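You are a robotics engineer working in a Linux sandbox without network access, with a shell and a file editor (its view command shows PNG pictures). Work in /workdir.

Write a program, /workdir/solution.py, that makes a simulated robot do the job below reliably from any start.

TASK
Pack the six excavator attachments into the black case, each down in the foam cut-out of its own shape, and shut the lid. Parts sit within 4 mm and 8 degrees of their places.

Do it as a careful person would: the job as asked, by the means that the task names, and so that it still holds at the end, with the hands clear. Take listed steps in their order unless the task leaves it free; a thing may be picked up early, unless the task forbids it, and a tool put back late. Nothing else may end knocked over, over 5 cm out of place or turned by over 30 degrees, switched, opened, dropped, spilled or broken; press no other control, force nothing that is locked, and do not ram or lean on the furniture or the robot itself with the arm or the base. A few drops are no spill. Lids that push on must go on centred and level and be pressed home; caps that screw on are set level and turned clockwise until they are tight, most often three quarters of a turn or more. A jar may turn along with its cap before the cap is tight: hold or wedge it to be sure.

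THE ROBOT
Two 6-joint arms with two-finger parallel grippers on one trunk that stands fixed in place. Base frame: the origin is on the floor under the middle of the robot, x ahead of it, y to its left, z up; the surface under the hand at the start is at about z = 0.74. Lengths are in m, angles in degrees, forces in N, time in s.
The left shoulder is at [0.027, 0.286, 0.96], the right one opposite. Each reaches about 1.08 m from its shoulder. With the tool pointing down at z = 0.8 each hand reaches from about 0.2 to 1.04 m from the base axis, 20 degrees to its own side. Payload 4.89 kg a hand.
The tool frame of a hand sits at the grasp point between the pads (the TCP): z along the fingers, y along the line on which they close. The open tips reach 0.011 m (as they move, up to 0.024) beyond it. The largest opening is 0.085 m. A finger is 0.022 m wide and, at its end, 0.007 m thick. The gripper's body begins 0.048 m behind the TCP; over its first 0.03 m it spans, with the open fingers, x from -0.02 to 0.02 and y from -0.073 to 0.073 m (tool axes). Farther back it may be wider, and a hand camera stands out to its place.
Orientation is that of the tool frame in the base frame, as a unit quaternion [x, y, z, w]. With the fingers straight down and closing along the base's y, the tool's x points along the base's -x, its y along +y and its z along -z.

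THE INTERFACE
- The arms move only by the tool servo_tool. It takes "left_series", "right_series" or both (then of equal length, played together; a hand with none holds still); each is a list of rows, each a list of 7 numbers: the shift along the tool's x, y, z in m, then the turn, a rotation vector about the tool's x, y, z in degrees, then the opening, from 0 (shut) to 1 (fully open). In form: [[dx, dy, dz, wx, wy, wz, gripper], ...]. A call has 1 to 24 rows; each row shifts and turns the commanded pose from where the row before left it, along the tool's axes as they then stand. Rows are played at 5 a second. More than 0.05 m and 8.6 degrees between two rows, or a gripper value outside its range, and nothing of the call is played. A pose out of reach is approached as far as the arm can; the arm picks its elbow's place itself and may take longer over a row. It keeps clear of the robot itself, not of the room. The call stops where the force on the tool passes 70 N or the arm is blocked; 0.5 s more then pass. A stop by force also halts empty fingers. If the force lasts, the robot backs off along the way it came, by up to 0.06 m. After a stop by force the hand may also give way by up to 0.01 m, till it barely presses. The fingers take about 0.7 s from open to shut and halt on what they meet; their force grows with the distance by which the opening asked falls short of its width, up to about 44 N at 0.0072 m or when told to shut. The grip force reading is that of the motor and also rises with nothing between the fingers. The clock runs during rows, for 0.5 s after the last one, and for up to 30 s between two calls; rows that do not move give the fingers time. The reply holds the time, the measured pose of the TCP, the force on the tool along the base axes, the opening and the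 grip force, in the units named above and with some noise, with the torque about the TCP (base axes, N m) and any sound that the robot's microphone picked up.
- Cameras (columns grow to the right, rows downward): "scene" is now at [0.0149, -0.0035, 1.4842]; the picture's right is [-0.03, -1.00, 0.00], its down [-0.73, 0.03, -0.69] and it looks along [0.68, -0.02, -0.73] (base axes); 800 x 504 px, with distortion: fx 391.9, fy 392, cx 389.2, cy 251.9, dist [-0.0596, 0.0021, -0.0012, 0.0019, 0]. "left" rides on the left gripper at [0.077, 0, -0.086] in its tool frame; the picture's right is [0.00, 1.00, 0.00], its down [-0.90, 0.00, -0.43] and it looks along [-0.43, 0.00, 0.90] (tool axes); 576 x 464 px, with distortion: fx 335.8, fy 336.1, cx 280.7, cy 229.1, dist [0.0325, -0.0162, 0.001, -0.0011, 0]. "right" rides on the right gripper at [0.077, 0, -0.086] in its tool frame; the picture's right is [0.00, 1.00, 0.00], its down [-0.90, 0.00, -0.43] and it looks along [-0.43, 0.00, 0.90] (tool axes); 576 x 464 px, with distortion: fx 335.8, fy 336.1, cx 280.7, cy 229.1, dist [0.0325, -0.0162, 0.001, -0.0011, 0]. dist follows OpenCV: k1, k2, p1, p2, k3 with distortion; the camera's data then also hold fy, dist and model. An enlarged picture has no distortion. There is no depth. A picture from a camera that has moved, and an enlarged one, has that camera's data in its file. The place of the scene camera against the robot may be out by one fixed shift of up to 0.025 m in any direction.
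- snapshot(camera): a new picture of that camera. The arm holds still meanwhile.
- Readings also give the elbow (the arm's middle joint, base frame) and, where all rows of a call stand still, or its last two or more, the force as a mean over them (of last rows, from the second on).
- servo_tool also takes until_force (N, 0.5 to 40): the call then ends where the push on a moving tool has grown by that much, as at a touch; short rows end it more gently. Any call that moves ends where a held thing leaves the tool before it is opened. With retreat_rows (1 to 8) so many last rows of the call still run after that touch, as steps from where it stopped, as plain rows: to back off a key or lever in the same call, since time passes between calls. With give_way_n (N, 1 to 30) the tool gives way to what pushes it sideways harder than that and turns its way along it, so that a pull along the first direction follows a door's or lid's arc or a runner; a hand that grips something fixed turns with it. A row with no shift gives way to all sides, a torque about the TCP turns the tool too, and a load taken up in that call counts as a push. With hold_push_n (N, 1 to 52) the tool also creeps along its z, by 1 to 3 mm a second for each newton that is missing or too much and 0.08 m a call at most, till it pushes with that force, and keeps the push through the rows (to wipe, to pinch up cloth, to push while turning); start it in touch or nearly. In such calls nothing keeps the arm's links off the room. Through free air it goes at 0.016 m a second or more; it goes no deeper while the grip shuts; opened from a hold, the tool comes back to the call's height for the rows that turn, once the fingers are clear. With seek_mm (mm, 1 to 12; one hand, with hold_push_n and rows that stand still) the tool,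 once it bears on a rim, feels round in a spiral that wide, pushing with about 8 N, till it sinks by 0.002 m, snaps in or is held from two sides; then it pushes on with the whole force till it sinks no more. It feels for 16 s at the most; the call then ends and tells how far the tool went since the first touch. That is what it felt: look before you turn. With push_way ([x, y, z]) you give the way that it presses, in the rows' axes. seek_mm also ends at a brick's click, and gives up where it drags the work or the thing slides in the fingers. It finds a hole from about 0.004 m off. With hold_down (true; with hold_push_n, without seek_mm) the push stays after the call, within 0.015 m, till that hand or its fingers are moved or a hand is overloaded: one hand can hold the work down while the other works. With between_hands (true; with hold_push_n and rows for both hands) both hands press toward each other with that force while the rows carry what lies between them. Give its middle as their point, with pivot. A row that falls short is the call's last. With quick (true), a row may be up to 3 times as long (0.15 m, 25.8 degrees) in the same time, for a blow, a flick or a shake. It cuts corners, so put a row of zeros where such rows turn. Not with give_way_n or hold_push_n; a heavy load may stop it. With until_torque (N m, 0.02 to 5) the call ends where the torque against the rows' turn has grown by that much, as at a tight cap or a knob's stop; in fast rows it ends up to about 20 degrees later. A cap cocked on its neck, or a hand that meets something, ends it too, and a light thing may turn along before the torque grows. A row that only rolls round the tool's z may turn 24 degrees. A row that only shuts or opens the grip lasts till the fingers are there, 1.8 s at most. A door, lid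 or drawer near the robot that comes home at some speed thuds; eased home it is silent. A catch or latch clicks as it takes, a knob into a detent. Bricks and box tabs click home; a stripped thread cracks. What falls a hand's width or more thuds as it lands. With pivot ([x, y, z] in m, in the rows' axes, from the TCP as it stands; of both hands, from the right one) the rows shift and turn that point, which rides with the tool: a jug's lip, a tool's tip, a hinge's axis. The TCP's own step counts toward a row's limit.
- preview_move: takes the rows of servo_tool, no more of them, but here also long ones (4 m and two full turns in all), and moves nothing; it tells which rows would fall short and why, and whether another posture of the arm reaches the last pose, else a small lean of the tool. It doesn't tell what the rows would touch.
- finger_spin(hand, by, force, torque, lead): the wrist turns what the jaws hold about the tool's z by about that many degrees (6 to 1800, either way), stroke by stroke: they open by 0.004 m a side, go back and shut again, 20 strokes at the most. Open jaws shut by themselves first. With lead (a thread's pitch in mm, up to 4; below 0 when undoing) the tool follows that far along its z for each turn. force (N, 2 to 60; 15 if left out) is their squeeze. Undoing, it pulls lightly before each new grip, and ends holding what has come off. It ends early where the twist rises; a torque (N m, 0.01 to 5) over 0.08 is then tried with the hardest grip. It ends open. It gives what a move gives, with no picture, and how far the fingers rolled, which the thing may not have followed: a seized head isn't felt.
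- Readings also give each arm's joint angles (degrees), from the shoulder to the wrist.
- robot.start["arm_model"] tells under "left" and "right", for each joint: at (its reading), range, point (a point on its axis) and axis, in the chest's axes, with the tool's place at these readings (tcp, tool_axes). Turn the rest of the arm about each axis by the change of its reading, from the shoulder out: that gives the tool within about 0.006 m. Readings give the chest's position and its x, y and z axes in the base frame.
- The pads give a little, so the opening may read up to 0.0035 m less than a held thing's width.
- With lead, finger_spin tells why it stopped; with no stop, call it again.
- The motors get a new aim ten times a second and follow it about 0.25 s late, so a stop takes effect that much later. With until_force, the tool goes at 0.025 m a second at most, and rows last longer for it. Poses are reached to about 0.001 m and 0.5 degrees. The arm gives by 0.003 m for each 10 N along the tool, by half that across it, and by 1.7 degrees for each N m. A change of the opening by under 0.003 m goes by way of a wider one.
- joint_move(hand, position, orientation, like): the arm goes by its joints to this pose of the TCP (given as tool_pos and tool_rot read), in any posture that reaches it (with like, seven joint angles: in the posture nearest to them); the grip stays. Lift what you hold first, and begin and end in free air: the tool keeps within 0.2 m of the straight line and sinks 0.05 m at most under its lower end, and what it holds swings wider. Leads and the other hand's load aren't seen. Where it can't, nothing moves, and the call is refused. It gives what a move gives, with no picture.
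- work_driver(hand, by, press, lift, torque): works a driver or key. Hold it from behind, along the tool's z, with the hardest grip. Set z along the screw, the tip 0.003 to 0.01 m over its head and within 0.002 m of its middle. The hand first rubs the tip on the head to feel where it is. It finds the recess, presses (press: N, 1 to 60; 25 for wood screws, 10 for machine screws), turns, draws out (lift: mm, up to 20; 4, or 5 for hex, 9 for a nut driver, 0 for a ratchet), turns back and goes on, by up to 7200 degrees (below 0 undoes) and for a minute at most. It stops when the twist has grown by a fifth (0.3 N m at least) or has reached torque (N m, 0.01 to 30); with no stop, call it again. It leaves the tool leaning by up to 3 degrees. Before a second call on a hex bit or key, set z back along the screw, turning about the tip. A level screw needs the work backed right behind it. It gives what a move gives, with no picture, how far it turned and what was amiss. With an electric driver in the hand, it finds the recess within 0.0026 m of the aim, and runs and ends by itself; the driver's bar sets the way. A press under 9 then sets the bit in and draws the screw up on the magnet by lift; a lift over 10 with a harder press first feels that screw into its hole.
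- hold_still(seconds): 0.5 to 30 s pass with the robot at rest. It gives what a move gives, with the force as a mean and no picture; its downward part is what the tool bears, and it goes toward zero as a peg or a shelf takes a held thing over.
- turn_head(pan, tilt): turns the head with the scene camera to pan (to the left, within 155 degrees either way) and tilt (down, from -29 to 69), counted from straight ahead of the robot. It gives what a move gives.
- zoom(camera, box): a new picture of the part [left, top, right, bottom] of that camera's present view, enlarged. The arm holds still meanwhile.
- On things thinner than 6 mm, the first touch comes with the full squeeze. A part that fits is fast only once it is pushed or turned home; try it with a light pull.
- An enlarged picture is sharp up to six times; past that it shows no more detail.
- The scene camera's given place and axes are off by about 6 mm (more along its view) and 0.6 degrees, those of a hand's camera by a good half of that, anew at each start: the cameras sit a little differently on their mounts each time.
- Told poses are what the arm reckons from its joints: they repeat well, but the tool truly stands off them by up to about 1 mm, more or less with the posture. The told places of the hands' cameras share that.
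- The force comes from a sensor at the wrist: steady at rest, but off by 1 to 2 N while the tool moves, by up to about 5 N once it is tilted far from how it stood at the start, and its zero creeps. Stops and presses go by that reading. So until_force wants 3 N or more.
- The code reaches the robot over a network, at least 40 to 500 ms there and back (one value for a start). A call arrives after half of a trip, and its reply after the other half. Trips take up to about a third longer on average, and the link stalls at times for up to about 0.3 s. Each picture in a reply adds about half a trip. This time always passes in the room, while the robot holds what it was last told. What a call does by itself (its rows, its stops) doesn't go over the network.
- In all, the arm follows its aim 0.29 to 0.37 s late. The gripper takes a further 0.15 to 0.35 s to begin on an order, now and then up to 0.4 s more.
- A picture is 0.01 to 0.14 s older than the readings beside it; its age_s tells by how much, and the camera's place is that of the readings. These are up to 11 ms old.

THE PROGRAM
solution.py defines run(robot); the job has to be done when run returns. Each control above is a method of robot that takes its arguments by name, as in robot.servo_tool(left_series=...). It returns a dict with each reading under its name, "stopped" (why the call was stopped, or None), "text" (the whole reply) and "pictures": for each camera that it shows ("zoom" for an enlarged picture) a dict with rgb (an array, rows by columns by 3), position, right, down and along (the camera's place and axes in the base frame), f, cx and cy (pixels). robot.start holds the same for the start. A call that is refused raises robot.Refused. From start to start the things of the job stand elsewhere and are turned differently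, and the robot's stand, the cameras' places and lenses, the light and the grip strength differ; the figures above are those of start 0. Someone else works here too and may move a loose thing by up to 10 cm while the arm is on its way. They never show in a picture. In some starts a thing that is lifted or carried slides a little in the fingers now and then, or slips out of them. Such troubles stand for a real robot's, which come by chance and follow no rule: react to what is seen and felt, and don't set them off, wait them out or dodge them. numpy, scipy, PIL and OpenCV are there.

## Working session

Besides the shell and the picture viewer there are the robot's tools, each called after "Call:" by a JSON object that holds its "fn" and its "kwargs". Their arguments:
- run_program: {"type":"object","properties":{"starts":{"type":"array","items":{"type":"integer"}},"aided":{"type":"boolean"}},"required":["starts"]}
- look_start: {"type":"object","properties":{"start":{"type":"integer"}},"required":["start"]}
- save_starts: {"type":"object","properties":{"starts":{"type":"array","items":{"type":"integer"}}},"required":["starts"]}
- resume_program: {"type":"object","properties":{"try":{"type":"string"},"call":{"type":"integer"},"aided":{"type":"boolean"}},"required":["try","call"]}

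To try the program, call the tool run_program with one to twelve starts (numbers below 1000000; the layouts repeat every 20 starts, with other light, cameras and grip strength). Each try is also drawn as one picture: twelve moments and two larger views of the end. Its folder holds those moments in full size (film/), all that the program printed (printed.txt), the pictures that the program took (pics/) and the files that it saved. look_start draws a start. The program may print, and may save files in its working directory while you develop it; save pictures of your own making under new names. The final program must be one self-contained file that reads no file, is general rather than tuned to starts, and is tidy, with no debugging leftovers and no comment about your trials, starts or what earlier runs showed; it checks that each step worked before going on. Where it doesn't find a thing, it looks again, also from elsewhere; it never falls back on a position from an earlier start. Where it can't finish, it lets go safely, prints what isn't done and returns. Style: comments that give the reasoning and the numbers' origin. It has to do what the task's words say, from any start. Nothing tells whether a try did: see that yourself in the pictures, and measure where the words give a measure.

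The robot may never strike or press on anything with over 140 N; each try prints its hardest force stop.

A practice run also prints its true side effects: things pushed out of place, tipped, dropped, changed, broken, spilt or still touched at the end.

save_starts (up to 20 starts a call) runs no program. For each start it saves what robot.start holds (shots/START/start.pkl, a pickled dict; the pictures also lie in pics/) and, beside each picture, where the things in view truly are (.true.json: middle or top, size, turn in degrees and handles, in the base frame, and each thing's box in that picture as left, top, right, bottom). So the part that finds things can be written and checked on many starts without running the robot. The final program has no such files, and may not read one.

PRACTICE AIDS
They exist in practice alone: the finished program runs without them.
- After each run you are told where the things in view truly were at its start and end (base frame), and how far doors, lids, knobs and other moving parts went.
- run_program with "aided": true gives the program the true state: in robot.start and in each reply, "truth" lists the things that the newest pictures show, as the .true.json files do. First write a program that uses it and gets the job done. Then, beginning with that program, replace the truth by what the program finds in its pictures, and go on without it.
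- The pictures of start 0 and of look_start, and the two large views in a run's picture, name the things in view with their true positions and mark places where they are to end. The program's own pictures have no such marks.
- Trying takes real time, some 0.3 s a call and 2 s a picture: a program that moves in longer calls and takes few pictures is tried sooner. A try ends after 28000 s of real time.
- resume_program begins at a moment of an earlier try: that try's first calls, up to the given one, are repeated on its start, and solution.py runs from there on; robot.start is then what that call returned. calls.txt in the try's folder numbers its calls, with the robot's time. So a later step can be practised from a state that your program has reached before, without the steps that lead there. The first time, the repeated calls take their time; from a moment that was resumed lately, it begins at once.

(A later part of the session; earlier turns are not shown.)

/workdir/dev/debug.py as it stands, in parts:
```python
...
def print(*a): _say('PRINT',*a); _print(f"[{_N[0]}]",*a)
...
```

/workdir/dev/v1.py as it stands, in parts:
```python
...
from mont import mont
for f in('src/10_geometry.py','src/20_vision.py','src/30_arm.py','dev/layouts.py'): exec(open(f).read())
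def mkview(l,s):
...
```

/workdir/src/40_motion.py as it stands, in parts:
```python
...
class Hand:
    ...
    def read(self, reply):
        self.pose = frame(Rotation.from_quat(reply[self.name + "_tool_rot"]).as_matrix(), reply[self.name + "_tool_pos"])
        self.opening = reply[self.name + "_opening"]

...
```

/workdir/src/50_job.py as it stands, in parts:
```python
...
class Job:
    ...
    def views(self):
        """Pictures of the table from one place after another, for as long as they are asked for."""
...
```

View /workdir/runs/006_start6/film.png

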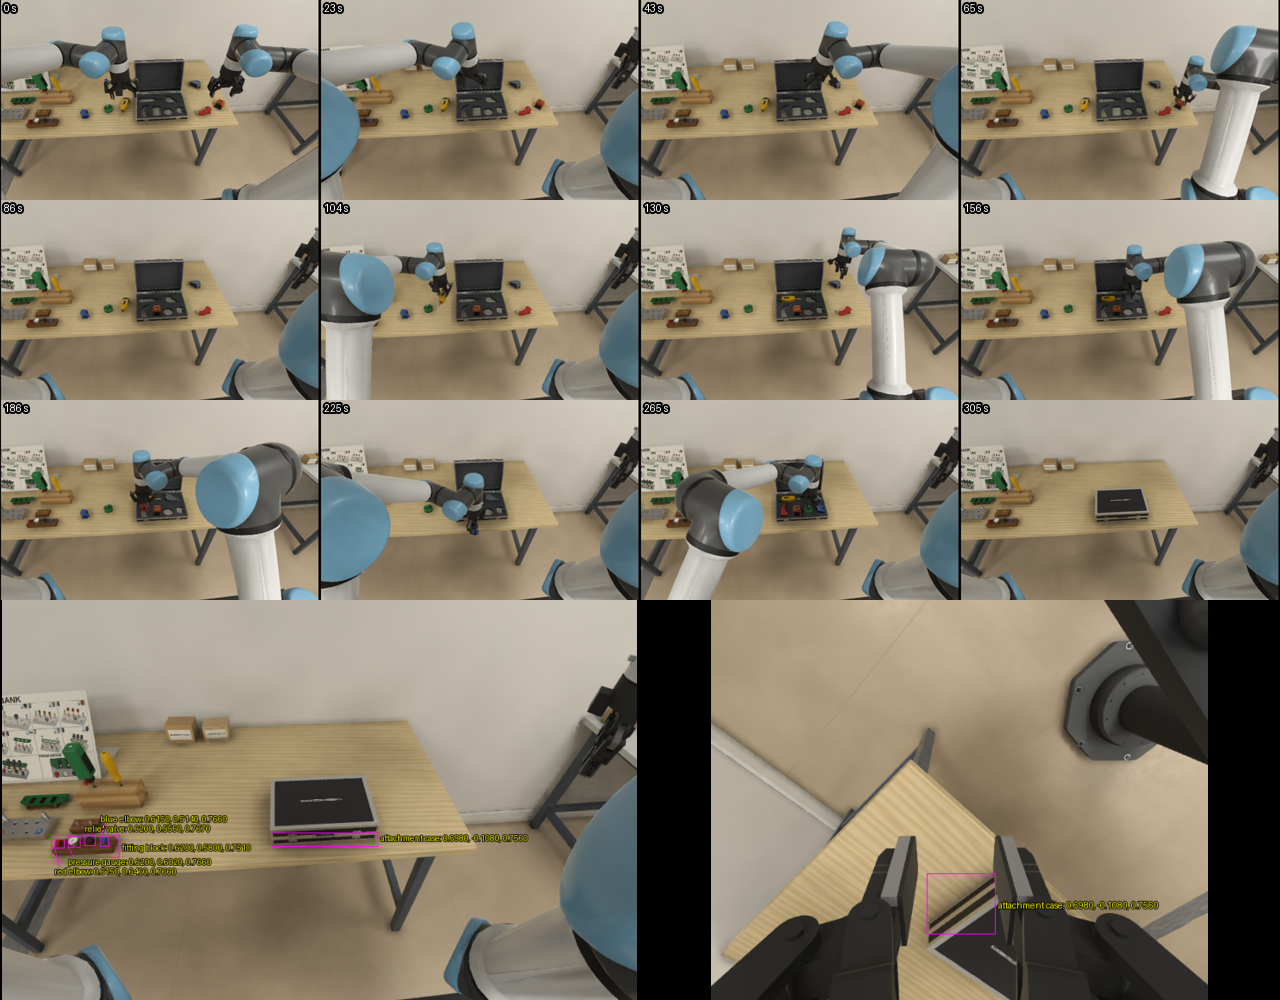

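```bash
cd /workdir && ls runs/006_start6 && cut -c1-220 runs/006_start6/trace.txt | head -150
```

```text
calls.txt
film
film.png
pics
printed.txt
solution.py
trace.txt
views.pkl
[  1    2.0]    servo left 6 uf None pos [0.5549, 0.0792, 1.15] F [0.1, 0.1, -0.1] op 0.0851 0.2  
[  2    3.8]    servo right 5 uf None pos [0.5222, -0.3586, 1.1496] F [0.1, 0.2, -0.1] op 0.0851 0.0  
[  3    3.8] view 0 scene
[  3    3.8]   fit find_case foam sup 0.88 n 1512 (702.4 -103.4 742.6 yaw -90.9 tilt 0.6) moved [-2.5 -2.6 2.6 0.2 0.6 1.1]
[  3    3.8]   fit find_case foam sup 0.91 n 169 (721.8 -102.9 724.3 yaw 84.9 tilt 0.1) moved [3.7 -16.7 -15.7 0.0 -0.1 -3.1]
[  3    3.8]   fit find_case foam sup 0.14 n 1556 (457.6 -166.9 722.5 yaw 179.4 tilt 1.0) moved [-10.6 -2.1 -17.5 0.3 -1.0 -0.6]
[  4    7.6]    servo left 13 uf None pos [0.6599, 0.3394, 1.1505] F [-0.1, -0.1, -0.2] op 0.0851 0.0  
[  5    7.6] view 1 left
[  5    7.6]   fit find_case foam sup 0.86 n 1139 (699.4 -108.0 743.3 yaw -90.6 tilt 0.3) moved [-1.1 0.4 3.3 0.2 -0.1 1.4]
[  5    7.6]   fit find_case foam sup 0.31 n 802 (698.8 -142.2 743.5 yaw 89.3 tilt 0.2) moved [2.8 0.3 3.5 0.2 0.1 1.3]
[  5    7.6]   fit find_case foam sup 0.22 n 1491 (650.2 -72.5 733.1 yaw 179.3 tilt 0.9) moved [0.8 2.5 -6.9 0.9 -0.1 -0.7]
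[  6   11.5]    servo right 13 uf None pos [0.6603, -0.3404, 1.149] F [-0.5, -0.1, 0.4] op 0.0851 0.0  
[  7   11.5] view 2 right
[  7   11.5]   fit find_case foam sup 0.84 n 1548 (700.6 -108.3 745.2 yaw -90.2 tilt 0.5) moved [2.4 -1.3 5.2 0.5 -0.0 1.8]
[  7   11.5]   fit find_case foam sup 0.39 n 1414 (705.6 -101.3 729.2 yaw 89.9 tilt 0.8) moved [4.8 -3.5 -10.8 -0.3 -0.7 1.9]
[  7   11.5]   fit find_case foam sup 0.30 n 584 (656.3 -45.6 719.6 yaw -179.8 tilt 0.1) moved [-2.3 -15.4 -20.4 -0.0 0.1 0.2]
[  8   14.3]    servo right 8 uf None pos [0.4202, -0.5601, 1.1496] F [-0.1, -0.2, 0.6] op 0.0851 0.0  
[  9   17.5]    servo left 11 uf None pos [0.6753, -0.1218, 1.026] F [0.6, 0.3, -0.5] op 0.0851 0.0  
[ 10   17.5] view 3 left
[ 10   17.5]   fit find_case foam sup 0.85 n 1440 (700.0 -108.6 742.0 yaw -90.6 tilt 0.3) moved [1.3 1.4 2.0 -0.1 -0.3 -0.4]
[ 10   17.5]   fit find_case foam sup 0.09 n 1450 (672.4 -14.4 739.9 yaw -44.7 tilt 0.4) moved [-1.4 -1.6 -0.1 -0.2 0.3 1.5]
[ 10   17.5]   fit find_case foam sup 0.09 n 1359 (641.2 -0.1 741.7 yaw -109.5 tilt 0.1) moved [3.7 0.9 1.7 0.1 0.1 0.7]
[ 10   17.5]   fit survey foam sup 0.86 n 1529 (700.0 -108.6 742.0 yaw -90.6 tilt 0.3) moved [0.0 0.0 0.0 -0.0 0.0 -0.0]
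[ 11   22.6]    servo left 20 uf None pos [0.6093, -0.0562, 1.0064] F [0.1, -0.4, -0.2] op 0.0851 0.0  
[ 12   22.6] view 4 left
[ 12   22.6]   fit find_case foam sup 0.86 n 1554 (698.1 -108.4 741.3 yaw -90.5 tilt 0.3) moved [-1.9 -0.6 1.3 0.3 -0.0 -0.3]
[ 12   22.6]   fit find_case foam sup 0.11 n 1449 (698.0 -223.5 749.2 yaw -78.1 tilt 1.6) moved [-7.4 -2.1 9.2 0.3 1.6 0.1]
[ 12   22.6]   fit find_case foam sup 0.09 n 1080 (706.2 20.2 740.8 yaw -103.6 tilt 0.3) moved [-4.0 -2.6 0.8 0.2 0.2 2.6]
[ 12   22.6]   fit survey foam sup 0.86 n 1554 (698.1 -108.4 741.3 yaw -90.5 tilt 0.3) moved [0.0 0.0 -0.0 0.0 -0.0 0.0]
[ 13   27.8]    servo left 20 uf None pos [0.7008, -0.08, 1.0266] F [-0.3, -0.4, -0.3] op 0.0851 0.1  
[ 14   27.8] view 5 left
[ 14   27.8]   fit find_case foam sup 0.82 n 1552 (699.6 -110.4 742.4 yaw -90.6 tilt 0.1) moved [0.0 1.0 2.4 -0.1 0.0 -0.4]
[ 14   27.8]   fit find_case foam sup 0.13 n 898 (686.8 33.7 746.0 yaw -77.7 tilt 0.6) moved [-0.7 -2.7 6.0 -0.5 0.3 0.5]
[ 14   27.8]   fit find_case foam sup 0.11 n 1116 (671.6 -17.9 744.8 yaw -45.4 tilt 0.2) moved [2.6 -2.4 4.8 -0.1 -0.2 0.8]
[ 14   27.8]   fit survey foam sup 0.82 n 1604 (699.6 -110.4 742.4 yaw -90.6 tilt 0.1) moved [0.0 0.0 0.0 -0.0 0.0 -0.0]
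[ 15   33.0]    servo left 20 uf None pos [0.4215, 0.5599, 1.1503] F [-0.3, -0.1, 0.3] op 0.0851 0.1  
[ 16   37.4]    servo right 17 uf None pos [0.6762, -0.0939, 1.0262] F [-0.6, -0.6, 0.5] op 0.0851 0.1  
[ 17   37.4] view 6 right
[ 17   37.4]   fit find_case foam sup 0.84 n 1509 (698.8 -106.5 744.0 yaw -90.1 tilt 0.3) moved [-0.9 0.2 4.0 0.1 0.3 0.1]
[ 17   37.4]   fit find_case foam sup 0.11 n 1168 (689.7 34.8 742.8 yaw -79.7 tilt 0.2) moved [-1.1 0.4 2.8 0.1 -0.2 -1.5]
[ 17   37.4]   fit find_case foam sup 0.11 n 1241 (671.6 -12.4 737.4 yaw -45.7 tilt 0.1) moved [0.8 -0.7 -2.6 0.0 -0.1 0.5]
[ 17   37.4]   fit survey foam sup 0.84 n 1509 (698.8 -106.5 744.0 yaw -90.1 tilt 0.4) moved [0.0 0.0 -0.0 0.0 0.0 -0.0]
[ 18   42.5]    servo right 20 uf None pos [0.6104, -0.1615, 1.0057] F [0.0, -1.3, 0.6] op 0.0851 0.0  
[ 19   42.5] view 7 right
[ 19   42.5]   fit find_case foam sup 0.81 n 1572 (699.0 -108.8 744.3 yaw -90.3 tilt 0.5) moved [1.4 -2.5 4.3 0.4 -0.3 -0.1]
[ 19   42.5]   fit find_case foam sup 0.07 n 1144 (643.6 -198.1 747.4 yaw -131.2 tilt 0.3) moved [5.0 -4.9 7.4 -0.3 0.2 -1.0]
[ 19   42.5]   fit find_case foam sup 0.11 n 1493 (678.6 -10.7 736.5 yaw -44.7 tilt 1.3) moved [2.3 3.3 -3.5 0.2 1.3 1.4]
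[ 19   42.5]   fit survey foam sup 0.81 n 1572 (699.0 -108.8 744.3 yaw -90.3 tilt 0.5) moved [-0.0 0.0 0.0 0.0 -0.0 -0.0]
[ 20   46.9]    servo right 16 uf None pos [0.7004, -0.004, 1.0054] F [-0.7, 0.3, 0.1] op 0.0851 0.1  
[ 21   46.9] view 8 right
[ 21   46.9]   fit find_case foam sup 0.80 n 1598 (699.1 -107.1 744.2 yaw -90.3 tilt 0.4) moved [-3.3 0.5 4.2 -0.4 0.1 -0.1]
[ 21   46.9]   fit find_case foam sup 0.12 n 872 (690.0 34.3 744.5 yaw -79.6 tilt 0.6) moved [-0.6 0.5 4.5 -0.1 0.5 -1.4]
[ 21   46.9]   fit find_case foam sup 0.11 n 986 (708.7 14.8 742.1 yaw -106.8 tilt 0.1) moved [-1.6 -2.4 2.1 0.1 0.0 -0.6]
[ 21   46.9]   fit survey foam sup 0.80 n 1598 (699.1 -107.1 744.2 yaw -90.3 tilt 0.4) moved [-0.0 0.0 0.0 -0.0 0.0 -0.0]
[ 21   46.9]   sight 0 compactor (679.9 -474.9 740.1 yaw 135.9 tilt 0.1) 0.71/0.67 ([0.689, -0.484, 0.763], 136.0, 0, None)
[ 21   46.9]   sight 2 compactor (690.4 -483.8 740.0 yaw 136.0 tilt 0.2) 0.76/0.90 ([0.689, -0.484, 0.763], 136.0, 0, None)
[ 21   46.9]   sight 0 breaker (710.7 116.2 740.0 yaw 166.7 tilt 0.3) 0.79/0.79 ([0.71, 0.116, 0.756], 167.0, 0, None)
[ 21   46.9]   sight 1 breaker (711.1 115.4 739.8 yaw 166.6 tilt 0.1) 0.86/0.75 ([0.71, 0.116, 0.756], 167.0, 0, None)
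[ 21   46.9]   sight 2 breaker (711.4 116.4 739.8 yaw 166.3 tilt 0.1) 0.87/0.82 ([0.71, 0.116, 0.756], 167.0, 0, None)
[ 21   46.9]   sight 0 bucket (886.0 -372.3 740.0 yaw 97.4 tilt 0.1) 0.83/0.78 ([0.886, -0.372, 0.757], 97.0, 0, None)
[ 21   46.9]   sight 2 bucket (887.2 -371.9 740.1 yaw 96.9 tilt 0.4) 0.91/0.72 ([0.886, -0.372, 0.757], 97.0, 0, None)
[ 21   46.9]   sight 0 ripper (639.2 -360.3 740.0 yaw 109.6 tilt 0.1) 0.82/0.74 ([0.639, -0.36, 0.756], 109.0, 0, None)
[ 21   46.9]   sight 2 ripper (639.7 -360.0 739.7 yaw 109.1 tilt 0.2) 0.91/0.79 ([0.639, -0.36, 0.756], 109.0, 0, None)
[ 21   46.9]   sight 0 coupler (669.6 345.5 740.0 yaw 24.0 tilt 0.2) 0.87/0.83 ([0.669, 0.346, 0.756], 24.0, 0, None)
[ 21   46.9]   sight 1 coupler (670.3 345.4 739.9 yaw 23.5 tilt 0.1) 0.91/0.90 ([0.669, 0.346, 0.756], 24.0, 0, None)
[ 21   46.9]   sight 0 magnet (706.0 210.3 740.0 yaw 3.8 tilt 0.0) 0.88/0.92 ([0.705, 0.21, 0.762], 28.0, 0, None)
[ 21   46.9]   sight 1 magnet (706.1 209.6 739.6 yaw -2.5 tilt 0.1) 0.91/0.88 ([0.705, 0.21, 0.762], 28.0, 0, None)
[ 21   46.9]   sight 2 magnet (706.2 210.5 739.7 yaw 0.8 tilt 0.0) 0.86/0.88 ([0.705, 0.21, 0.762], 28.0, 0, None)
[ 21   46.9] SURVEY case (699.6 -108.5 740.1 yaw -90.4 tilt 0.0) ([0.699, -0.108, 0.756], -90.0, 0, None) ['[0.8 1.7 2.3 0.2 -0.1 -0.2]', '[-1.3 -1.6 3.8 0.1 0.2 0.4]', '[2.5 1.2 0.3 -0.2 0.1 -0.8]'] {'compactor': '(690.
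[ 21   46.9] CHOOSE compactor ('right', 0, np.float64(-1.2), '(690.4 -483.6 784.0 yaw 136.0 tilt 0.2)', '(654.8 -81.2 796.3 yaw 179.6 tilt 0.0)')
[ 22   53.1]    servo right 4 uf None pos [0.7005, -0.0041, 1.0054] F [-0.7, 1.1, 0.1] op 0.0581 0.0  
[ 23   56.7]    servo right 14 uf None pos [0.6899, -0.484, 0.8581] F [-0.3, 0.5, 0.8] op 0.0584 0.1  
[ 24   56.7] view 9 right
[ 24   56.7]   sight 9 compactor (690.1 -483.7 739.8 yaw 135.9 tilt 0.1) 0.88/0.82 ([0.689, -0.484, 0.763], 136.0, 0, None)
[ 24   56.7]   sight 9 ripper (638.8 -360.0 740.3 yaw 109.9 tilt 0.3) 0.73/0.90 ([0.639, -0.36, 0.756], 109.0, 0, None)
[ 24   56.7] CHOOSE compactor ('right', 0, np.float64(-3.2), '(690.2 -483.7 783.8 yaw 135.9 tilt 0.1)', '(654.8 -81.2 796.3 yaw 179.6 tilt 0.0)')
[ 25   58.8]    servo right 2 uf None pos [0.6899, -0.4837, 0.8583] F [-0.5, 0.3, 0.6] op 0.0584 0.0  
[ 26   62.8]    servo right 3 uf 6 pos [0.6904, -0.4837, 0.7833] F [0.0, -0.2, 0.3] op 0.0581 0.0  
[ 27   62.8] view 10 right
[ 27   62.8]   fit take compactor sup 0.87 n 811 (690.1 -483.8 740.1 yaw 136.0 tilt 0.1) moved [-0.0 0.0 0.3 -0.1 0.0 0.1]
[ 28   65.0]    servo right 4 uf None pos [0.6901, -0.4836, 0.7832] F [-0.5, -0.8, 0.2] op 0.0439 22.7  
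[ 29   66.6]    servo right 4 uf None pos [0.6899, -0.4836, 0.803] F [0.0, -0.2, -2.6] op 0.0439 22.9  
[ 30   68.2]    servo right 3 uf None pos [0.6899, -0.4835, 0.8434] F [-0.7, -0.1, -2.7] op 0.0439 22.4  
[ 31   72.0]    servo right 15 uf None pos [0.6552, -0.0813, 0.8264] F [-0.3, -0.5, -2.4] op 0.0439 22.7  
[ 32   72.0] view 11 right
[ 32   72.0]   fit trial compactor sup 0.82 n 709 (655.1 -81.0 783.4 yaw -0.5 tilt 0.7) moved [0.1 0.1 1.1 0.3 0.1 0.1]
[ 32   72.0]   hold change [-0.2 -0.1 -1.1 -0.3 0.1 -0.1]
[ 32   72.0]   fit insert foam sup 0.79 n 626 (699.5 -108.1 740.1 yaw -90.4 tilt 0.1) moved [-0.4 -0.1 0.1 0.0 0.0 0.0]
[ 33   73.7]    servo right 3 uf None pos [0.6546, -0.0808, 0.8157] F [0.0, 0.2, -2.3] op 0.0439 22.9  
[ 34   73.7] view 12 right
[ 34   73.7]   fit trial compactor sup 0.81 n 707 (654.9 -80.6 772.7 yaw -0.5 tilt 0.4) moved [0.0 0.3 0.0 0.0 -0.3 -0.0]
[ 34   73.7]   hold change [0.2 0.2 -0.0 -0.0 -0.3 0.0]
[ 34   73.7]   fit insert foam sup 0.80 n 551 (699.5 -107.9 740.0 yaw -90.4 tilt 0.1) moved [-0.6 -0.1 -0.0 0.0 0.0 0.0]
[ 35   75.1]    servo right 2 uf None pos [0.6547, -0.0808, 0.8159] F [-0.1, -0.1, -2.1] op 0.0439 22.9  
[ 36   79.1]    servo right 16 uf 5 pos [0.6548, -0.0805, 0.7952] F [-0.4, -0.2, -1.8] op 0.0439 22.8 stopped in row 16 (right hand): the force on the tool changed by as much as was asked; the commanded pose now lies on 
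[ 36   79.1] INSERTED compactor tool z 795.2 nominal 796.3
[ 37   81.1]    servo right 4 uf None pos [0.6548, -0.0805, 0.7952] F [-0.1, -0.5, 0.6] op 0.0515 0.1  
[ 38   82.6]    servo right 4 uf None pos [0.6546, -0.0808, 0.8349] F [-0.2, -0.6, 0.2] op 0.0515 0.1  
[ 39   82.6] view 13 right
[ 39   82.6]   fit seated compactor sup 0.84 n 667 (654.4 -80.7 753.3 yaw -0.6 tilt 0.2) moved [-0.3 -0.0 1.1 -0.2 0.2 -0.2]
[ 39   82.6] SEATED compactor True ([0.654, -0.081, 0.775], 179.0, 0, None) goal (654.8 -81.2 752.3 yaw -0.4 tilt 0.0)
[ 39   82.6] CHOOSE breaker ('left', 0, np.float64(4.6), '(726.9 112.6 782.0 yaw 166.3 tilt 0.1)', '(752.2 -33.1 794.5 yaw -90.4 tilt 0.0)')
[ 40   86.5]    servo right 14 uf None pos [0.4181, -0.5602, 1.1492] F [-0.1, 0.2, 0.0] op 0.0515 0.1  
[ 41   88.7]    servo left 4 uf None pos [0.4214, 0.5599, 1.1503] F [0.1, -0.6, 0.2] op 0.0472 0.1  
[ 42   92.9]    servo left 17 uf None pos [0.7263, 0.1135, 0.8555] F [0.1, 0.1, -0.4] op 0.0472 0.0  
[ 43   92.9] view 14 left
[ 43   92.9]   sight 14 breaker (710.7 116.0 740.5 yaw 166.7 tilt 0.2) 0.89/0.87 ([0.71, 0.116, 0.756], 167.0, 0, None)
[ 43   92.9]   sight 14 magnet (705.7 209.9 740.0 yaw 0.4 tilt 0.2) 0.94/0.87 ([0.705, 0.21, 0.762], 28.0, 0, None)
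[ 43   92.9] CHOOSE breaker ('left', 0, np.float64(2.6), '(726.3 112.2 782.7 yaw 166.7 tilt 0.2)', '(752.2 -33.1 794.5 yaw -90.4 tilt 0.0)')
[ 44   94.7]    servo left 2 uf None pos [0.7263, 0.1125, 0.858] F [0.2, -0.1, -0.6] op 0.0472 0.0  
[ 45   98.7]    servo left 3 uf 6 pos [0.7265, 0.1121, 0.7833] F [0.2, -0.4, 0.5] op 0.0472 0.2  
[ 46   98.7] view 15 left
[ 46   98.7]   fit take breaker sup 0.89 n 812 (711.1 115.9 740.4 yaw 166.8 tilt 0.1) moved [-0.4 0.0 -0.1 0.2 0.1 0.0]
[ 47  100.8]    servo left 4 uf None pos [0.7265, 0.1121, 0.7833] F [-1.3, 0.6, 1.6] op 0.034 23.6  
[ 48  102.4]    servo left 4 uf None pos [0.7269, 0.1123, 0.8031] F [0.5, -0.1, -4.2] op 0.034 23.5  
[ 49  104.0]    servo left 3 uf None pos [0.7266, 0.1125, 0.8532] F [0.4, -1.1, -3.6] op 0.034 22.7  
[ 50  107.6]    servo left 14 uf None pos [0.7526, -0.0329, 0.8251] F [-0.8, 0.0, -3.0] op 0.034 22.7  
[ 51  107.6] view 16 left
[ 51  107.6]   fit trial breaker sup 0.86 n 741 (753.0 -50.9 783.6 yaw -90.8 tilt 1.1) moved [1.8 0.7 0.6 0.2 -0.7 -0.1]
[ 51  107.6]   hold change [1.2 -0.5 -0.4 0.2 0.7 0.1]
[ 51  107.6]   fit insert foam sup 0.81 n 229 (699.7 -108.7 740.3 yaw -90.4 tilt 0.0) moved [0.1 0.2 0.2 -0.0 -0.0 -0.0]
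[ 52  109.0]    servo left 2 uf None pos [0.7522, -0.0317, 0.8158] F [0.1, -0.4, -4.0] op 0.034 23.7  
[ 53  109.0] view 17 left
[ 53  109.0]   fit trial breaker sup 0.86 n 738 (752.5 -49.5 773.9 yaw -90.3 tilt 0.5) moved [0.2 -0.3 -0.3 -0.1 0.1 -0.1]
[ 53  109.0]   hold change [0.2 0.2 0.2 -0.1 -0.1 0.1]
[ 53  109.0]   fit insert foam sup 0.80 n 192 (699.5 -108.7 740.1 yaw -90.4 tilt 0.0) moved [0.1 -0.0 0.1 -0.0 -0.0 0.0]
[ 54  110.4]    servo left 2 uf None pos [0.7523, -0.0317, 0.8159] F [0.3, 0.3, -3.8] op 0.034 23.1  
[ 55  114.4]    servo left 16 uf 5 pos [0.7519, -0.0313, 0.7952] F [-0.5, 0.1, 1.0] op 0.034 22.1  
[ 55  114.4] INSERTED breaker tool z 795.2 nominal 794.5
[ 56  116.8]    servo left 4 uf None pos [0.7518, -0.0313, 0.7953] F [0.2, 0.4, 0.0] op 0.0416 0.2  
[ 57  118.4]    servo left 4 uf None pos [0.7522, -0.0313, 0.833] F [0.0, -0.4, -0.1] op 0.0416 0.1  
[ 58  118.4] view 18 left
[ 58  118.4]   fit seated breaker sup 0.87 n 752 (752.0 -48.5 753.1 yaw -90.3 tilt 0.3) moved [-0.7 0.1 0.8 -0.1 -0.3 0.1]
[ 58  118.4] SEATED breaker True ([0.751, -0.048, 0.768], -90.0, 0, None) goal (752.0 -49.1 752.3 yaw -90.4 tilt 0.0)
[ 58  118.4] CHOOSE bucket ('right', 0, np.float64(2.4), '(889.1 -387.2 779.1 yaw 96.9 tilt 0.4)', '(748.1 -173.1 791.2 yaw -90.4 tilt 0.0)')
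[ 59  123.0]    servo left 18 uf None pos [0.4202, 0.5596, 1.1507] F [0.3, -0.6, 0.0] op 0.0416 0.1  
[ 60  125.4]    servo right 4 uf None pos [0.4183, -0.5601, 1.1492] F [-0.1, -0.1, 0.5] op 0.0729 0.0  
[ 61  129.8]    servo right 18 uf None pos [0.8883, -0.387, 0.8527] F [-0.9, -0.1, 0.7] op 0.0729 0.1  
[ 62  129.8] view 19 right
[ 62  129.8]   sight 19 bucket (886.6 -371.7 740.0 yaw 96.9 tilt 0.2) 0.93/0.87 ([0.886, -0.372, 0.757], 97.0, 0, None)
[ 62  129.8] CHOOSE bucket ('right', 0, np.float64(0.4), '(888.5 -387.0 779.0 yaw 96.9 tilt 0.2)', '(748.1 -173.1 791.2 yaw -90.4 tilt 0.0)')
[ 63  131.7]    servo right 2 uf None pos [0.8884, -0.3871, 0.8545] F [-0.5, -0.2, 0.0] op 0.0729 0.1  
[ 64  135.7]    servo right 3 uf 6 pos [0.8885, -0.3868, 0.7794] F [-0.4, 0.2, 0.4] op 0.0729 0.1  
[ 65  135.7] view 20 right
[ 65  135.7]   fit take bucket sup 0.80 n 552 (886.6 -372.1 740.1 yaw 97.0 tilt 0.2) moved [-0.4 0.0 0.1 0.1 0.0 0.1]
[ 66  137.8]    servo right 4 uf None pos [0.8884, -0.3868, 0.7795] F [-0.6, 0.4, 0.8] op 0.0584 22.3  
[ 67  139.4]    servo right 4 uf None pos [0.8886, -0.3868, 0.7998] F [-0.5, -0.6, -1.2] op 0.0584 22.4  
[ 68  145.2]    servo right 23 uf None pos [0.8002, -0.3503, 0.8303] F [0.6, -0.6, -1.2] op 0.0584 22.7  
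[ 69  150.5]    servo right 23 uf None pos [0.7, -0.2502, 0.8298] F [-0.3, -0.3, -0.8] op 0.0584 22.1  
[ 70  155.9]    servo right 23 uf None pos [0.7479, -0.1737, 0.8207] F [-0.4, -0.8, -0.9] op 0.0584 22.5  
```

```bash
cd /workdir && cut -c1-260 runs/006_start6/trace.txt | tail -n +151 | grep -v "sight\|hold change" | cut -c1-200; python3 - <<'E'
import pickle,sys
exec(open('src/10_geometry.py').read())
d=pickle.load(open('runs/006_start6/views.pkl','rb'))
for l in d['log'][-5:]: print(l[1],l[3][:900].replace('\n',' | '));print()
E
```

```text
[ 71  155.9] view 21 right
[ 71  155.9]   fit trial bucket sup 0.87 n 500 (748.8 -189.4 781.9 yaw -90.0 tilt 0.6) moved [0.1 0.8 0.0 -0.0 -0.4 0.3]
[ 71  155.9]   fit insert foam sup 0.80 n 388 (699.6 -107.8 740.0 yaw -90.5 tilt 0.1) moved [-0.7 -0.0 -0.1 0.0 0.0 -0.1]
[ 72  157.3]    servo right 2 uf None pos [0.7471, -0.1725, 0.8108] F [-0.4, 0.3, -1.0] op 0.0584 22.5  
[ 73  157.3] view 22 right
[ 73  157.3]   fit trial bucket sup 0.86 n 500 (747.9 -187.8 772.1 yaw -90.1 tilt 0.2) moved [-0.1 -0.1 0.3 -0.1 0.1 0.1]
[ 73  157.3]   fit insert foam sup 0.80 n 347 (699.4 -107.5 740.2 yaw -90.5 tilt 0.0) moved [-1.0 -0.1 0.1 0.0 -0.0 -0.0]
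[ 74  158.7]    servo right 2 uf None pos [0.7471, -0.1725, 0.8109] F [-0.3, 0.1, -1.0] op 0.0584 22.8  
[ 75  162.6]    servo right 16 uf 5 pos [0.7476, -0.1727, 0.7915] F [-0.2, -0.4, 1.1] op 0.0584 22.7 stopped in row 16 (right hand): the force on the tool changed by as much as was asked; the commande
[ 75  162.6] INSERTED bucket tool z 791.5 nominal 791.2
[ 76  164.8]    servo right 4 uf None pos [0.7476, -0.1727, 0.7915] F [0.0, -0.1, 0.9] op 0.0667 0.0  
[ 77  166.3]    servo right 4 uf None pos [0.7475, -0.1726, 0.8312] F [-1.0, 0.0, -0.5] op 0.0667 0.0  
[ 78  166.3] view 23 right
[ 78  166.3]   fit seated bucket sup 0.94 n 364 (748.5 -187.7 752.4 yaw -90.3 tilt 0.9) moved [0.1 0.5 0.0 0.5 0.7 0.2]
[ 78  166.3] SEATED bucket True ([0.748, -0.189, 0.769], -90.0, 0, None) goal (748.2 -188.6 752.3 yaw -90.4 tilt 0.0)
[ 78  166.3] CHOOSE ripper ('right', 0, np.float64(3.4), '(645.4 -391.1 781.2 yaw -70.9 tilt 0.2)', '(630.4 -8.1 793.9 yaw 179.6 tilt 0.0)')
[ 79  168.5]    servo right 4 uf None pos [0.7475, -0.1725, 0.8311] F [-1.1, 0.0, -0.2] op 0.0535 0.0  
[ 80  170.9]    servo right 8 uf None pos [0.6449, -0.3912, 0.8552] F [-0.2, -0.5, 0.1] op 0.0535 0.1  
[ 81  170.9] view 24 right
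[ 81  170.9] CHOOSE ripper ('right', 0, np.float64(1.4), '(644.7 -390.4 781.3 yaw -70.8 tilt 0.3)', '(630.4 -8.1 793.9 yaw 179.6 tilt 0.0)')
[ 82  172.6]    servo right 2 uf None pos [0.6441, -0.3912, 0.8551] F [-0.2, 0.1, 0.2] op 0.0535 0.1  
[ 83  176.5]    servo right 3 uf 6 pos [0.6442, -0.3904, 0.782] F [-0.5, -0.9, -0.3] op 0.0535 0.0  
[ 84  176.5] view 25 right
[ 84  176.5]   fit take ripper sup 0.80 n 733 (639.2 -359.4 740.1 yaw 109.1 tilt 0.0) moved [0.0 0.0 0.5 0.2 0.0 -0.1]
[ 85  178.7]    servo right 4 uf None pos [0.6441, -0.3903, 0.7821] F [-0.1, 0.3, -0.3] op 0.0399 23.0  
[ 86  180.2]    servo right 4 uf None pos [0.645, -0.3906, 0.8015] F [0.0, 0.0, -2.6] op 0.0399 23.0  
[ 87  182.6]    servo right 3 uf None pos [0.6451, -0.3903, 0.8523] F [-0.6, -0.8, -2.7] op 0.0399 22.2  
[ 88  186.4]    servo right 15 uf None pos [0.6305, -0.0075, 0.858] F [-0.3, -0.4, -2.6] op 0.0399 22.6  
[ 89  187.8]    servo right 3 uf None pos [0.6305, -0.0078, 0.8276] F [0.7, 0.0, -2.1] op 0.0399 22.4  
[ 90  187.8] view 26 right
[ 90  187.8]   fit trial ripper sup 0.85 n 662 (661.9 -12.5 786.3 yaw -0.0 tilt 0.6) moved [0.4 0.3 0.4 0.3 0.3 0.3]
[ 90  187.8]   fit insert foam sup 0.80 n 221 (699.5 -108.1 740.0 yaw -90.4 tilt 0.0) moved [-0.4 -0.1 -0.1 0.0 0.0 0.0]
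[ 91  189.4]    servo right 3 uf None pos [0.6292, -0.0077, 0.814] F [-0.6, -0.3, -1.7] op 0.0399 22.9  
[ 92  189.4] view 27 right
[ 92  189.4]   fit trial ripper sup 0.85 n 667 (660.5 -12.9 772.6 yaw -0.4 tilt 0.2) moved [-0.4 0.2 -0.4 -0.0 0.2 0.2]
[ 92  189.4]   fit insert foam sup 0.74 n 189 (699.1 -108.1 739.9 yaw -90.4 tilt 0.0) moved [-0.4 -0.4 -0.1 0.0 0.0 -0.0]
[ 93  190.8]    servo right 2 uf None pos [0.6292, -0.0077, 0.8141] F [-0.3, -0.2, -2.0] op 0.0399 23.0  
[ 94  194.5]    servo right 16 uf 5 pos [0.6295, -0.0077, 0.7938] F [-0.2, 0.0, -1.5] op 0.0399 22.9 stopped in row 16 (right hand): the force on the tool changed by as much as was asked; the commande
[ 94  194.5] INSERTED ripper tool z 793.8 nominal 793.9
[ 95  196.5]    servo right 4 uf None pos [0.6295, -0.0076, 0.7939] F [-0.3, 0.0, 0.7] op 0.0488 0.0  
[ 96  198.1]    servo right 4 uf None pos [0.6296, -0.0077, 0.8343] F [-0.3, -0.3, 0.0] op 0.0488 0.0  
[ 97  198.1] view 28 right
[ 97  198.1]   fit seated ripper sup 0.88 n 546 (660.7 -12.9 752.8 yaw -0.5 tilt 0.4) moved [-0.4 -0.2 0.6 0.2 0.3 -0.1]
[ 97  198.1] SEATED ripper True ([0.661, -0.014, 0.768], -1.0, 0, None) goal (661.4 -13.2 752.2 yaw -0.4 tilt 0.0)
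[ 97  198.1] CHOOSE coupler ('left', 0, np.float64(2.5), '(670.5 349.5 780.9 yaw 92.4 tilt 0.1)', '(653.6 -218.7 793.3 yaw 68.5 tilt 0.0)')
[ 98  200.5]    servo right 7 uf None pos [0.5998, -0.05, 0.8637] F [-0.4, -0.2, -0.1] op 0.0485 0.1  
[ 99  204.1]    servo right 14 uf None pos [0.4201, -0.5589, 1.1502] F [0.3, 0.0, 0.0] op 0.0485 0.0  
[100  206.3]    servo left 4 uf None pos [0.4204, 0.5596, 1.1508] F [-0.3, 0.0, 0.7] op 0.0647 0.0  
[101  209.5]    servo left 12 uf None pos [0.6692, 0.3485, 0.8561] F [-0.5, -0.2, -0.1] op 0.0647 0.2  
[102  209.5] view 29 left
[102  209.5] CHOOSE coupler ('left', 0, np.float64(0.5), '(670.0 349.4 780.3 yaw 92.6 tilt 0.3)', '(653.6 -218.7 793.3 yaw 68.5 tilt 0.0)')
[103  211.3]    servo left 2 uf None pos [0.6705, 0.35, 0.8552] F [-1.2, -0.6, 0.4] op 0.0647 0.1  
[104  215.2]    servo left 3 uf 6 pos [0.6706, 0.3497, 0.7806] F [0.0, -0.3, -0.1] op 0.0647 0.0  
[105  215.2] view 30 left
[105  215.2]   fit take coupler sup 0.90 n 439 (670.0 345.3 739.8 yaw 23.6 tilt 0.3) moved [0.2 -0.0 0.5 -0.1 -0.0 -0.0]
[106  217.6]    servo left 4 uf None pos [0.6705, 0.3498, 0.7807] F [-0.1, 0.2, -0.3] op 0.0502 22.8  
[107  219.2]    servo left 4 uf None pos [0.6703, 0.3499, 0.8007] F [0.3, -1.0, -1.5] op 0.0502 22.4  
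[108  224.6]    servo left 16 uf None pos [0.5005, -0.0496, 0.8284] F [0.1, 0.1, -1.1] op 0.0502 23.0  
[109  227.2]    servo left 9 uf None pos [0.6528, -0.2189, 0.8278] F [-0.6, 0.3, -1.2] op 0.0502 22.6  
[110  227.2] view 31 left
[110  227.2]   fit trial coupler sup 0.80 n 381 (651.5 -223.0 786.7 yaw -0.6 tilt 0.4) moved [0.3 -0.5 -0.0 0.1 -0.2 -0.1]
[110  227.2]   fit insert foam sup 0.94 n 285 (699.9 -109.2 739.9 yaw -90.5 tilt 0.0) moved [0.7 0.3 -0.1 -0.0 -0.0 -0.0]
[111  228.8]    servo left 3 uf None pos [0.6536, -0.2189, 0.8144] F [0.2, -0.2, -1.5] op 0.0502 21.8  
[112  228.8] view 32 left
[112  228.8]   fit trial coupler sup 0.84 n 381 (652.1 -222.6 773.9 yaw -0.5 tilt 0.7) moved [-0.2 0.3 0.6 0.2 -0.2 0.0]
[112  228.8]   fit insert foam sup 0.88 n 262 (699.8 -109.2 740.0 yaw -90.5 tilt 0.0) moved [0.6 0.3 -0.0 0.0 -0.0 -0.1]
[113  230.2]    servo left 2 uf None pos [0.6537, -0.2189, 0.814] F [0.0, 0.1, -1.1] op 0.0502 22.7  
[114  234.2]    servo left 16 uf 5 pos [0.6537, -0.219, 0.7928] F [-0.1, -0.2, 1.5] op 0.0502 22.9  
[114  234.2] INSERTED coupler tool z 792.8 nominal 793.3
[115  236.2]    servo left 4 uf None pos [0.6537, -0.2191, 0.7912] F [0.1, -0.7, -0.3] op 0.0584 0.0  
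[116  237.7]    servo left 4 uf None pos [0.6538, -0.219, 0.8313] F [-0.1, -0.3, -0.2] op 0.0584 0.0  
[117  237.7] view 33 left
[117  237.7]   fit seated coupler sup 0.92 n 280 (652.1 -223.1 752.3 yaw -0.5 tilt 0.1) moved [0.1 -0.2 0.1 -0.1 -0.1 0.0]
[117  237.7] SEATED coupler True ([0.651, -0.223, 0.768], 0.0, 0, None) goal (651.8 -222.3 752.3 yaw -0.4 tilt 0.0)
[117  237.7] CHOOSE magnet ('left', 0, np.float64(-0.9), '(705.8 208.9 790.6 yaw 179.6 tilt 0.1)', '(644.3 -148.1 803.3 yaw 149.6 tilt 0.0)')
[118  240.0]    servo left 4 uf None pos [0.6538, -0.219, 0.8311] F [-0.5, -0.7, -1.2] op 0.0363 0.0  
[119  243.9]    servo left 15 uf None pos [0.6997, 0.0506, 0.8604] F [0.1, -1.1, 0.3] op 0.0363 0.0  
[120  245.7]    servo left 5 uf None pos [0.7052, 0.2097, 0.8648] F [0.2, -1.1, -0.1] op 0.0363 0.0  
[121  245.7] view 34 left
[121  245.7] CHOOSE magnet ('left', 0, np.float64(-2.9), '(705.8 210.0 791.1 yaw -179.8 tilt 0.3)', '(644.3 -148.1 803.3 yaw 149.6 tilt 0.0)')
[122  247.2]    servo left 2 uf None pos [0.7055, 0.2105, 0.8649] F [0.3, -0.6, 0.2] op 0.0363 0.0  
[123  251.2]    servo left 3 uf 6 pos [0.7053, 0.2104, 0.7914] F [-0.7, -0.2, -0.4] op 0.0363 0.0  
[124  251.2] view 35 left
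[124  251.2]   fit take magnet sup 0.81 n 322 (706.1 210.1 739.9 yaw 2.4 tilt 0.2) moved [0.5 0.2 -0.1 -0.1 -0.2 2.2]
[125  253.3]    servo left 4 uf None pos [0.7053, 0.2104, 0.7915] F [-0.4, -0.9, 0.1] op 0.0221 22.7  
[126  254.9]    servo left 4 uf None pos [0.7062, 0.2103, 0.8108] F [0.2, -0.6, -3.9] op 0.0221 23.0  
[127  257.6]    servo left 3 uf None pos [0.7057, 0.2106, 0.8414] F [0.2, -0.5, -3.9] op 0.0221 22.8  
[128  261.2]    servo left 14 uf None pos [0.6445, -0.1482, 0.8737] F [-0.4, -0.1, -2.8] op 0.0221 22.9  
[129  262.6]    servo left 3 uf None pos [0.6443, -0.1484, 0.834] F [-0.1, -0.4, -2.9] op 0.0221 23.1  
[130  262.6] view 36 left
[130  262.6]   fit trial magnet sup 0.85 n 255 (645.3 -148.5 782.8 yaw -120.2 tilt 0.1) moved [-0.4 0.8 -0.2 -0.0 -0.1 0.0]
[130  262.6]   fit insert foam sup 0.82 n 171 (699.7 -108.9 740.1 yaw -90.4 tilt 0.0) moved [0.4 0.2 0.0 -0.0 -0.0 0.0]
[131  263.9]    servo left 2 uf None pos [0.6436, -0.1481, 0.825] F [-0.4, -0.2, -2.0] op 0.0221 22.3  
[132  263.9] view 37 left
[132  263.9]   fit trial magnet sup 0.84 n 262 (644.0 -148.2 773.5 yaw -120.0 tilt 0.4) moved [0.3 -0.5 -0.3 -0.5 -0.0 0.2]
[132  263.9]   fit insert foam sup 0.79 n 164 (699.6 -108.8 740.1 yaw -90.4 tilt 0.0) moved [0.2 0.0 0.0 -0.0 -0.0 0.0]
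[133  265.3]    servo left 2 uf None pos [0.6436, -0.1481, 0.8251] F [-0.6, -0.7, -3.0] op 0.0221 22.8  
[134  269.3]    servo left 16 uf 5 pos [0.6441, -0.1483, 0.804] F [0.3, -0.2, 1.0] op 0.0221 23.1  
[134  269.3] INSERTED magnet tool z 804.0 nominal 803.3
[135  271.3]    servo left 4 uf None pos [0.6441, -0.1483, 0.8028] F [-0.4, -0.2, -0.3] op 0.0304 0.1  
[136  272.9]    servo left 4 uf None pos [0.644, -0.148, 0.8427] F [-0.1, -0.5, -0.5] op 0.0304 0.0  
[137  272.9] view 38 left
[137  272.9]   fit seated magnet sup 0.88 n 243 (644.8 -148.6 752.8 yaw -119.9 tilt 0.2) moved [-0.1 0.6 0.6 -0.0 -0.2 0.5]
[137  272.9] SEATED magnet True ([0.644, -0.148, 0.774], -3.0, 0, None) goal (644.3 -148.1 752.3 yaw -90.4 tilt 0.0)
[138  277.5]    servo left 18 uf None pos [0.4236, 0.5623, 1.1478] F [0.0, -1.0, -0.2] op 0.0304 0.0  
[139  279.0]    servo right 4 uf None pos [0.4202, -0.559, 1.1502] F [0.0, 0.1, 0.8] op 0.0485 0.0  
[140  283.2]    servo right 17 uf None pos [0.8551, -0.1085, 1.0243] F [-0.9, -0.5, 0.7] op 0.0485 0.0  
[141  286.0]    servo right 3 uf 6 pos [0.8632, -0.1087, 0.9805] F [-1.0, -0.4, 0.6] op 0.0485 0.1  
[142  296.5]    servo right 24 uf 20 pos [0.6573, -0.1075, 0.9285] F [-2.4, -0.3, 0.1] op 0.0439 0.8  
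[143  300.6]    servo right 24 uf 20 pos [0.6136, -0.1072, 0.8719] F [-7.5, -1.6, 2.2] op 0.0459 19.5 stopped in row 9 (right hand): the force on the tool changed by as much as was asked; the commande
[143  300.6] PRINT the lid sweep was stopped
[144  301.8]    servo right 3 uf None pos [0.5962, -0.107, 0.8959] F [-2.5, -0.5, 1.2] op 0.034 0.0 stopped in row 3 (right hand): the held thing left the tool; the commanded pose is now the measured 
[145  305.2]    servo right 13 uf None pos [0.4209, -0.5603, 1.1478] F [-0.4, 0.4, 0.2] op 0.034 0.0  
[146  305.2] view 39 scene
[146  305.2] PRINT lid -0.06826355538580257 0.8307405157905557
141 t: 286.0 | left_tool_pos: [0.4239, 0.5625, 1.1476] | left_tool_rot: [0.384, 0.923, -0.003, 0.001] | left_ft_force: [-0.3, -0.5, 0.1] | left_moment: [0.08, -0.04, 0.0] | left_opening: 0.0304 | left_grip_force: 0.0 | left_joint angles: [-41.6, -16.9, 0.0, 103.5, 86.3, 89.7, -86.8] | left_elbow: [-0.0279, 0.333, 1.3671] | right_tool_pos: [0.8632, -0.1087, 0.9805] | right_tool_rot: [-0.702, 0.706, -0.062, 0.063] | right_ft_force: [-1.0, -0.4, 0.6] | right_moment: [0.02, -0.13, 0.02] | right_opening: 0.0485 | right_grip_force: 0.1 | right_joint angles: [12.9, 49.2, 0.0, 46.0, 105.1, 92.2, -77.0] | right_elbow: [0.372, -0.342, 1.2371] | right joints allow a turn about the tool's z of: [250.0, -90.0] | chest position: [-0.0, -0.0002, 0.9599] | chest axes: [[1.0, 0.0, 0.0], [0.0, 1.0, 0.0], [0.0, 0.0, 1.0]] | head pan, tilt: [-5.3, 44.4]

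142 t: 296.5 | left_tool_pos: [0.4239, 0.5626, 1.1476] | left_tool_rot: [0.384, 0.923, -0.003, 0.001] | left_ft_force: [0.0, 0.1, -0.3] | left_moment: [-0.02, 0.0, -0.01] | left_opening: 0.0304 | left_grip_force: 0.0 | left_joint angles: [-41.6, -16.9, 0.0, 103.5, 86.3, 89.7, -86.8] | left_elbow: [-0.0279, 0.333, 1.3671] | right_tool_pos: [0.6573, -0.1075, 0.9285] | right_tool_rot: [-0.672, 0.676, -0.215, 0.213] | right_ft_force: [-2.4, -0.3, 0.1] | right_moment: [-0.03, -0.09, 0.06] | right_opening: 0.0439 | right_grip_force: 0.8 | right_joint angles: [20.4, 24.5, 0.0, 110.2, 168.0, 101.9, -72.8] | right_elbow: [0.2229, -0.3519, 1.347] | right joints allow a turn about the tool's z of: [240.0, -100.0] | chest position: [-0.0, -0.0002, 0.9599] | chest axes: [[1.0, 0.0, 0.0], [0.0, 1.0, 0.0], [0.0, 0.0, 1.0]] | head pan, tilt: [-5.3, 44.4]

143 t: 300.6 | left_tool_pos: [0.4239, 0.5625, 1.1477] | left_tool_rot: [0.384, 0.923, -0.003, 0.001] | left_ft_force: [0.8, -0.6, -0.9] | left_moment: [0.1, 0.11, 0.0] | left_opening: 0.0304 | left_grip_force: 0.0 | left_joint angles: [-41.6, -16.9, 0.0, 103.5, 86.3, 89.7, -86.8] | left_elbow: [-0.0279, 0.333, 1.3671] | right_tool_pos: [0.6136, -0.1072, 0.8719] | right_tool_rot: [-0.667, 0.672, -0.229, 0.226] | right_ft_force: [-7.5, -1.6, 2.2] | right_moment: [0.04, -0.34, 0.16] | right_opening: 0.0459 | right_grip_force: 19.5 | right_joint angles: [22.6, 28.2, 0.0, 118.8, 182.3, 103.9, -71.4] | right_elbow: [0.243, -0.336, 1.3351] | right joints allow a turn about the tool's z of: [240.0, -100.0] | chest position: [-0.0001, -0.0002, 0.9599] | chest axes: [[1.0, 0.0, 0.0001], [0.0, 1.0, 0.0], [-0.0001, 0.0, 1.0]] | head pan, tilt: [-5.3, 44.4] | stopped in row 9 (right hand): the force on the tool changed by as much as was asked; 

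144 t: 301.8 | left_tool_pos: [0.424, 0.5624, 1.1475] | left_tool_rot: [0.384, 0.923, -0.003, 0.0] | left_ft_force: [-0.1, -0.4, 0.6] | left_moment: [0.04, 0.02, -0.01] | left_opening: 0.0304 | left_grip_force: 0.0 | left_joint angles: [-41.6, -16.9, 0.0, 103.5, 86.3, 89.7, -86.8] | left_elbow: [-0.0279, 0.333, 1.3671] | right_tool_pos: [0.5962, -0.107, 0.8959] | right_tool_rot: [-0.668, 0.673, -0.227, 0.224] | right_ft_force: [-2.5, -0.5, 1.2] | right_moment: [-0.02, -0.18, 0.05] | right_opening: 0.034 | right_grip_force: 0.0 | right_joint angles: [23.4, 23.7, 0.0, 120.4, 178.8, 104.3, -70.7] | right_elbow: [0.2141, -0.346, 1.3489] | right joints allow a turn about the tool's z of: [240.0, -100.0] | chest position: [-0.0002, -0.0003, 0.9599] | chest axes: [[1.0, -0.0002, 0.0002], [0.0002, 1.0, 0.0], [-0.0002, 0.0, 1.0]] | head pan, tilt: [-5.3, 44.4] | heard: thud | stopped in row 3 (right hand): the held thing left the tool; the com

145 t: 305.2 | left_tool_pos: [0.424, 0.5625, 1.1476] | left_tool_rot: [0.384, 0.923, -0.003, 0.001] | left_ft_force: [-0.2, -0.1, -0.3] | left_moment: [0.02, -0.02, 0.0] | left_opening: 0.0304 | left_grip_force: 0.1 | left_joint angles: [-41.6, -16.9, 0.0, 103.5, 86.3, 89.7, -86.8] | left_elbow: [-0.0279, 0.333, 1.3671] | right_tool_pos: [0.4209, -0.5603, 1.1478] | right_tool_rot: [-0.384, 0.924, 0.001, 0.003] | right_ft_force: [-0.4, 0.4, 0.2] | right_moment: [-0.08, 0.0, 0.0] | right_opening: 0.034 | right_grip_force: 0.0 | right_joint angles: [-41.7, -17.6, 0.0, 104.0, 86.4, 89.6, -86.8] | right_elbow: [-0.0309, -0.3289, 1.365] | right joints allow a turn about the tool's z of: [260.0, -80.0] | chest position: [-0.0, -0.0002, 0.9599] | chest axes: [[1.0, 0.0, 0.0], [0.0, 1.0, 0.0], [0.0, 0.0, 1.0]] | head pan, tilt: [-5.3, 44.4]
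```

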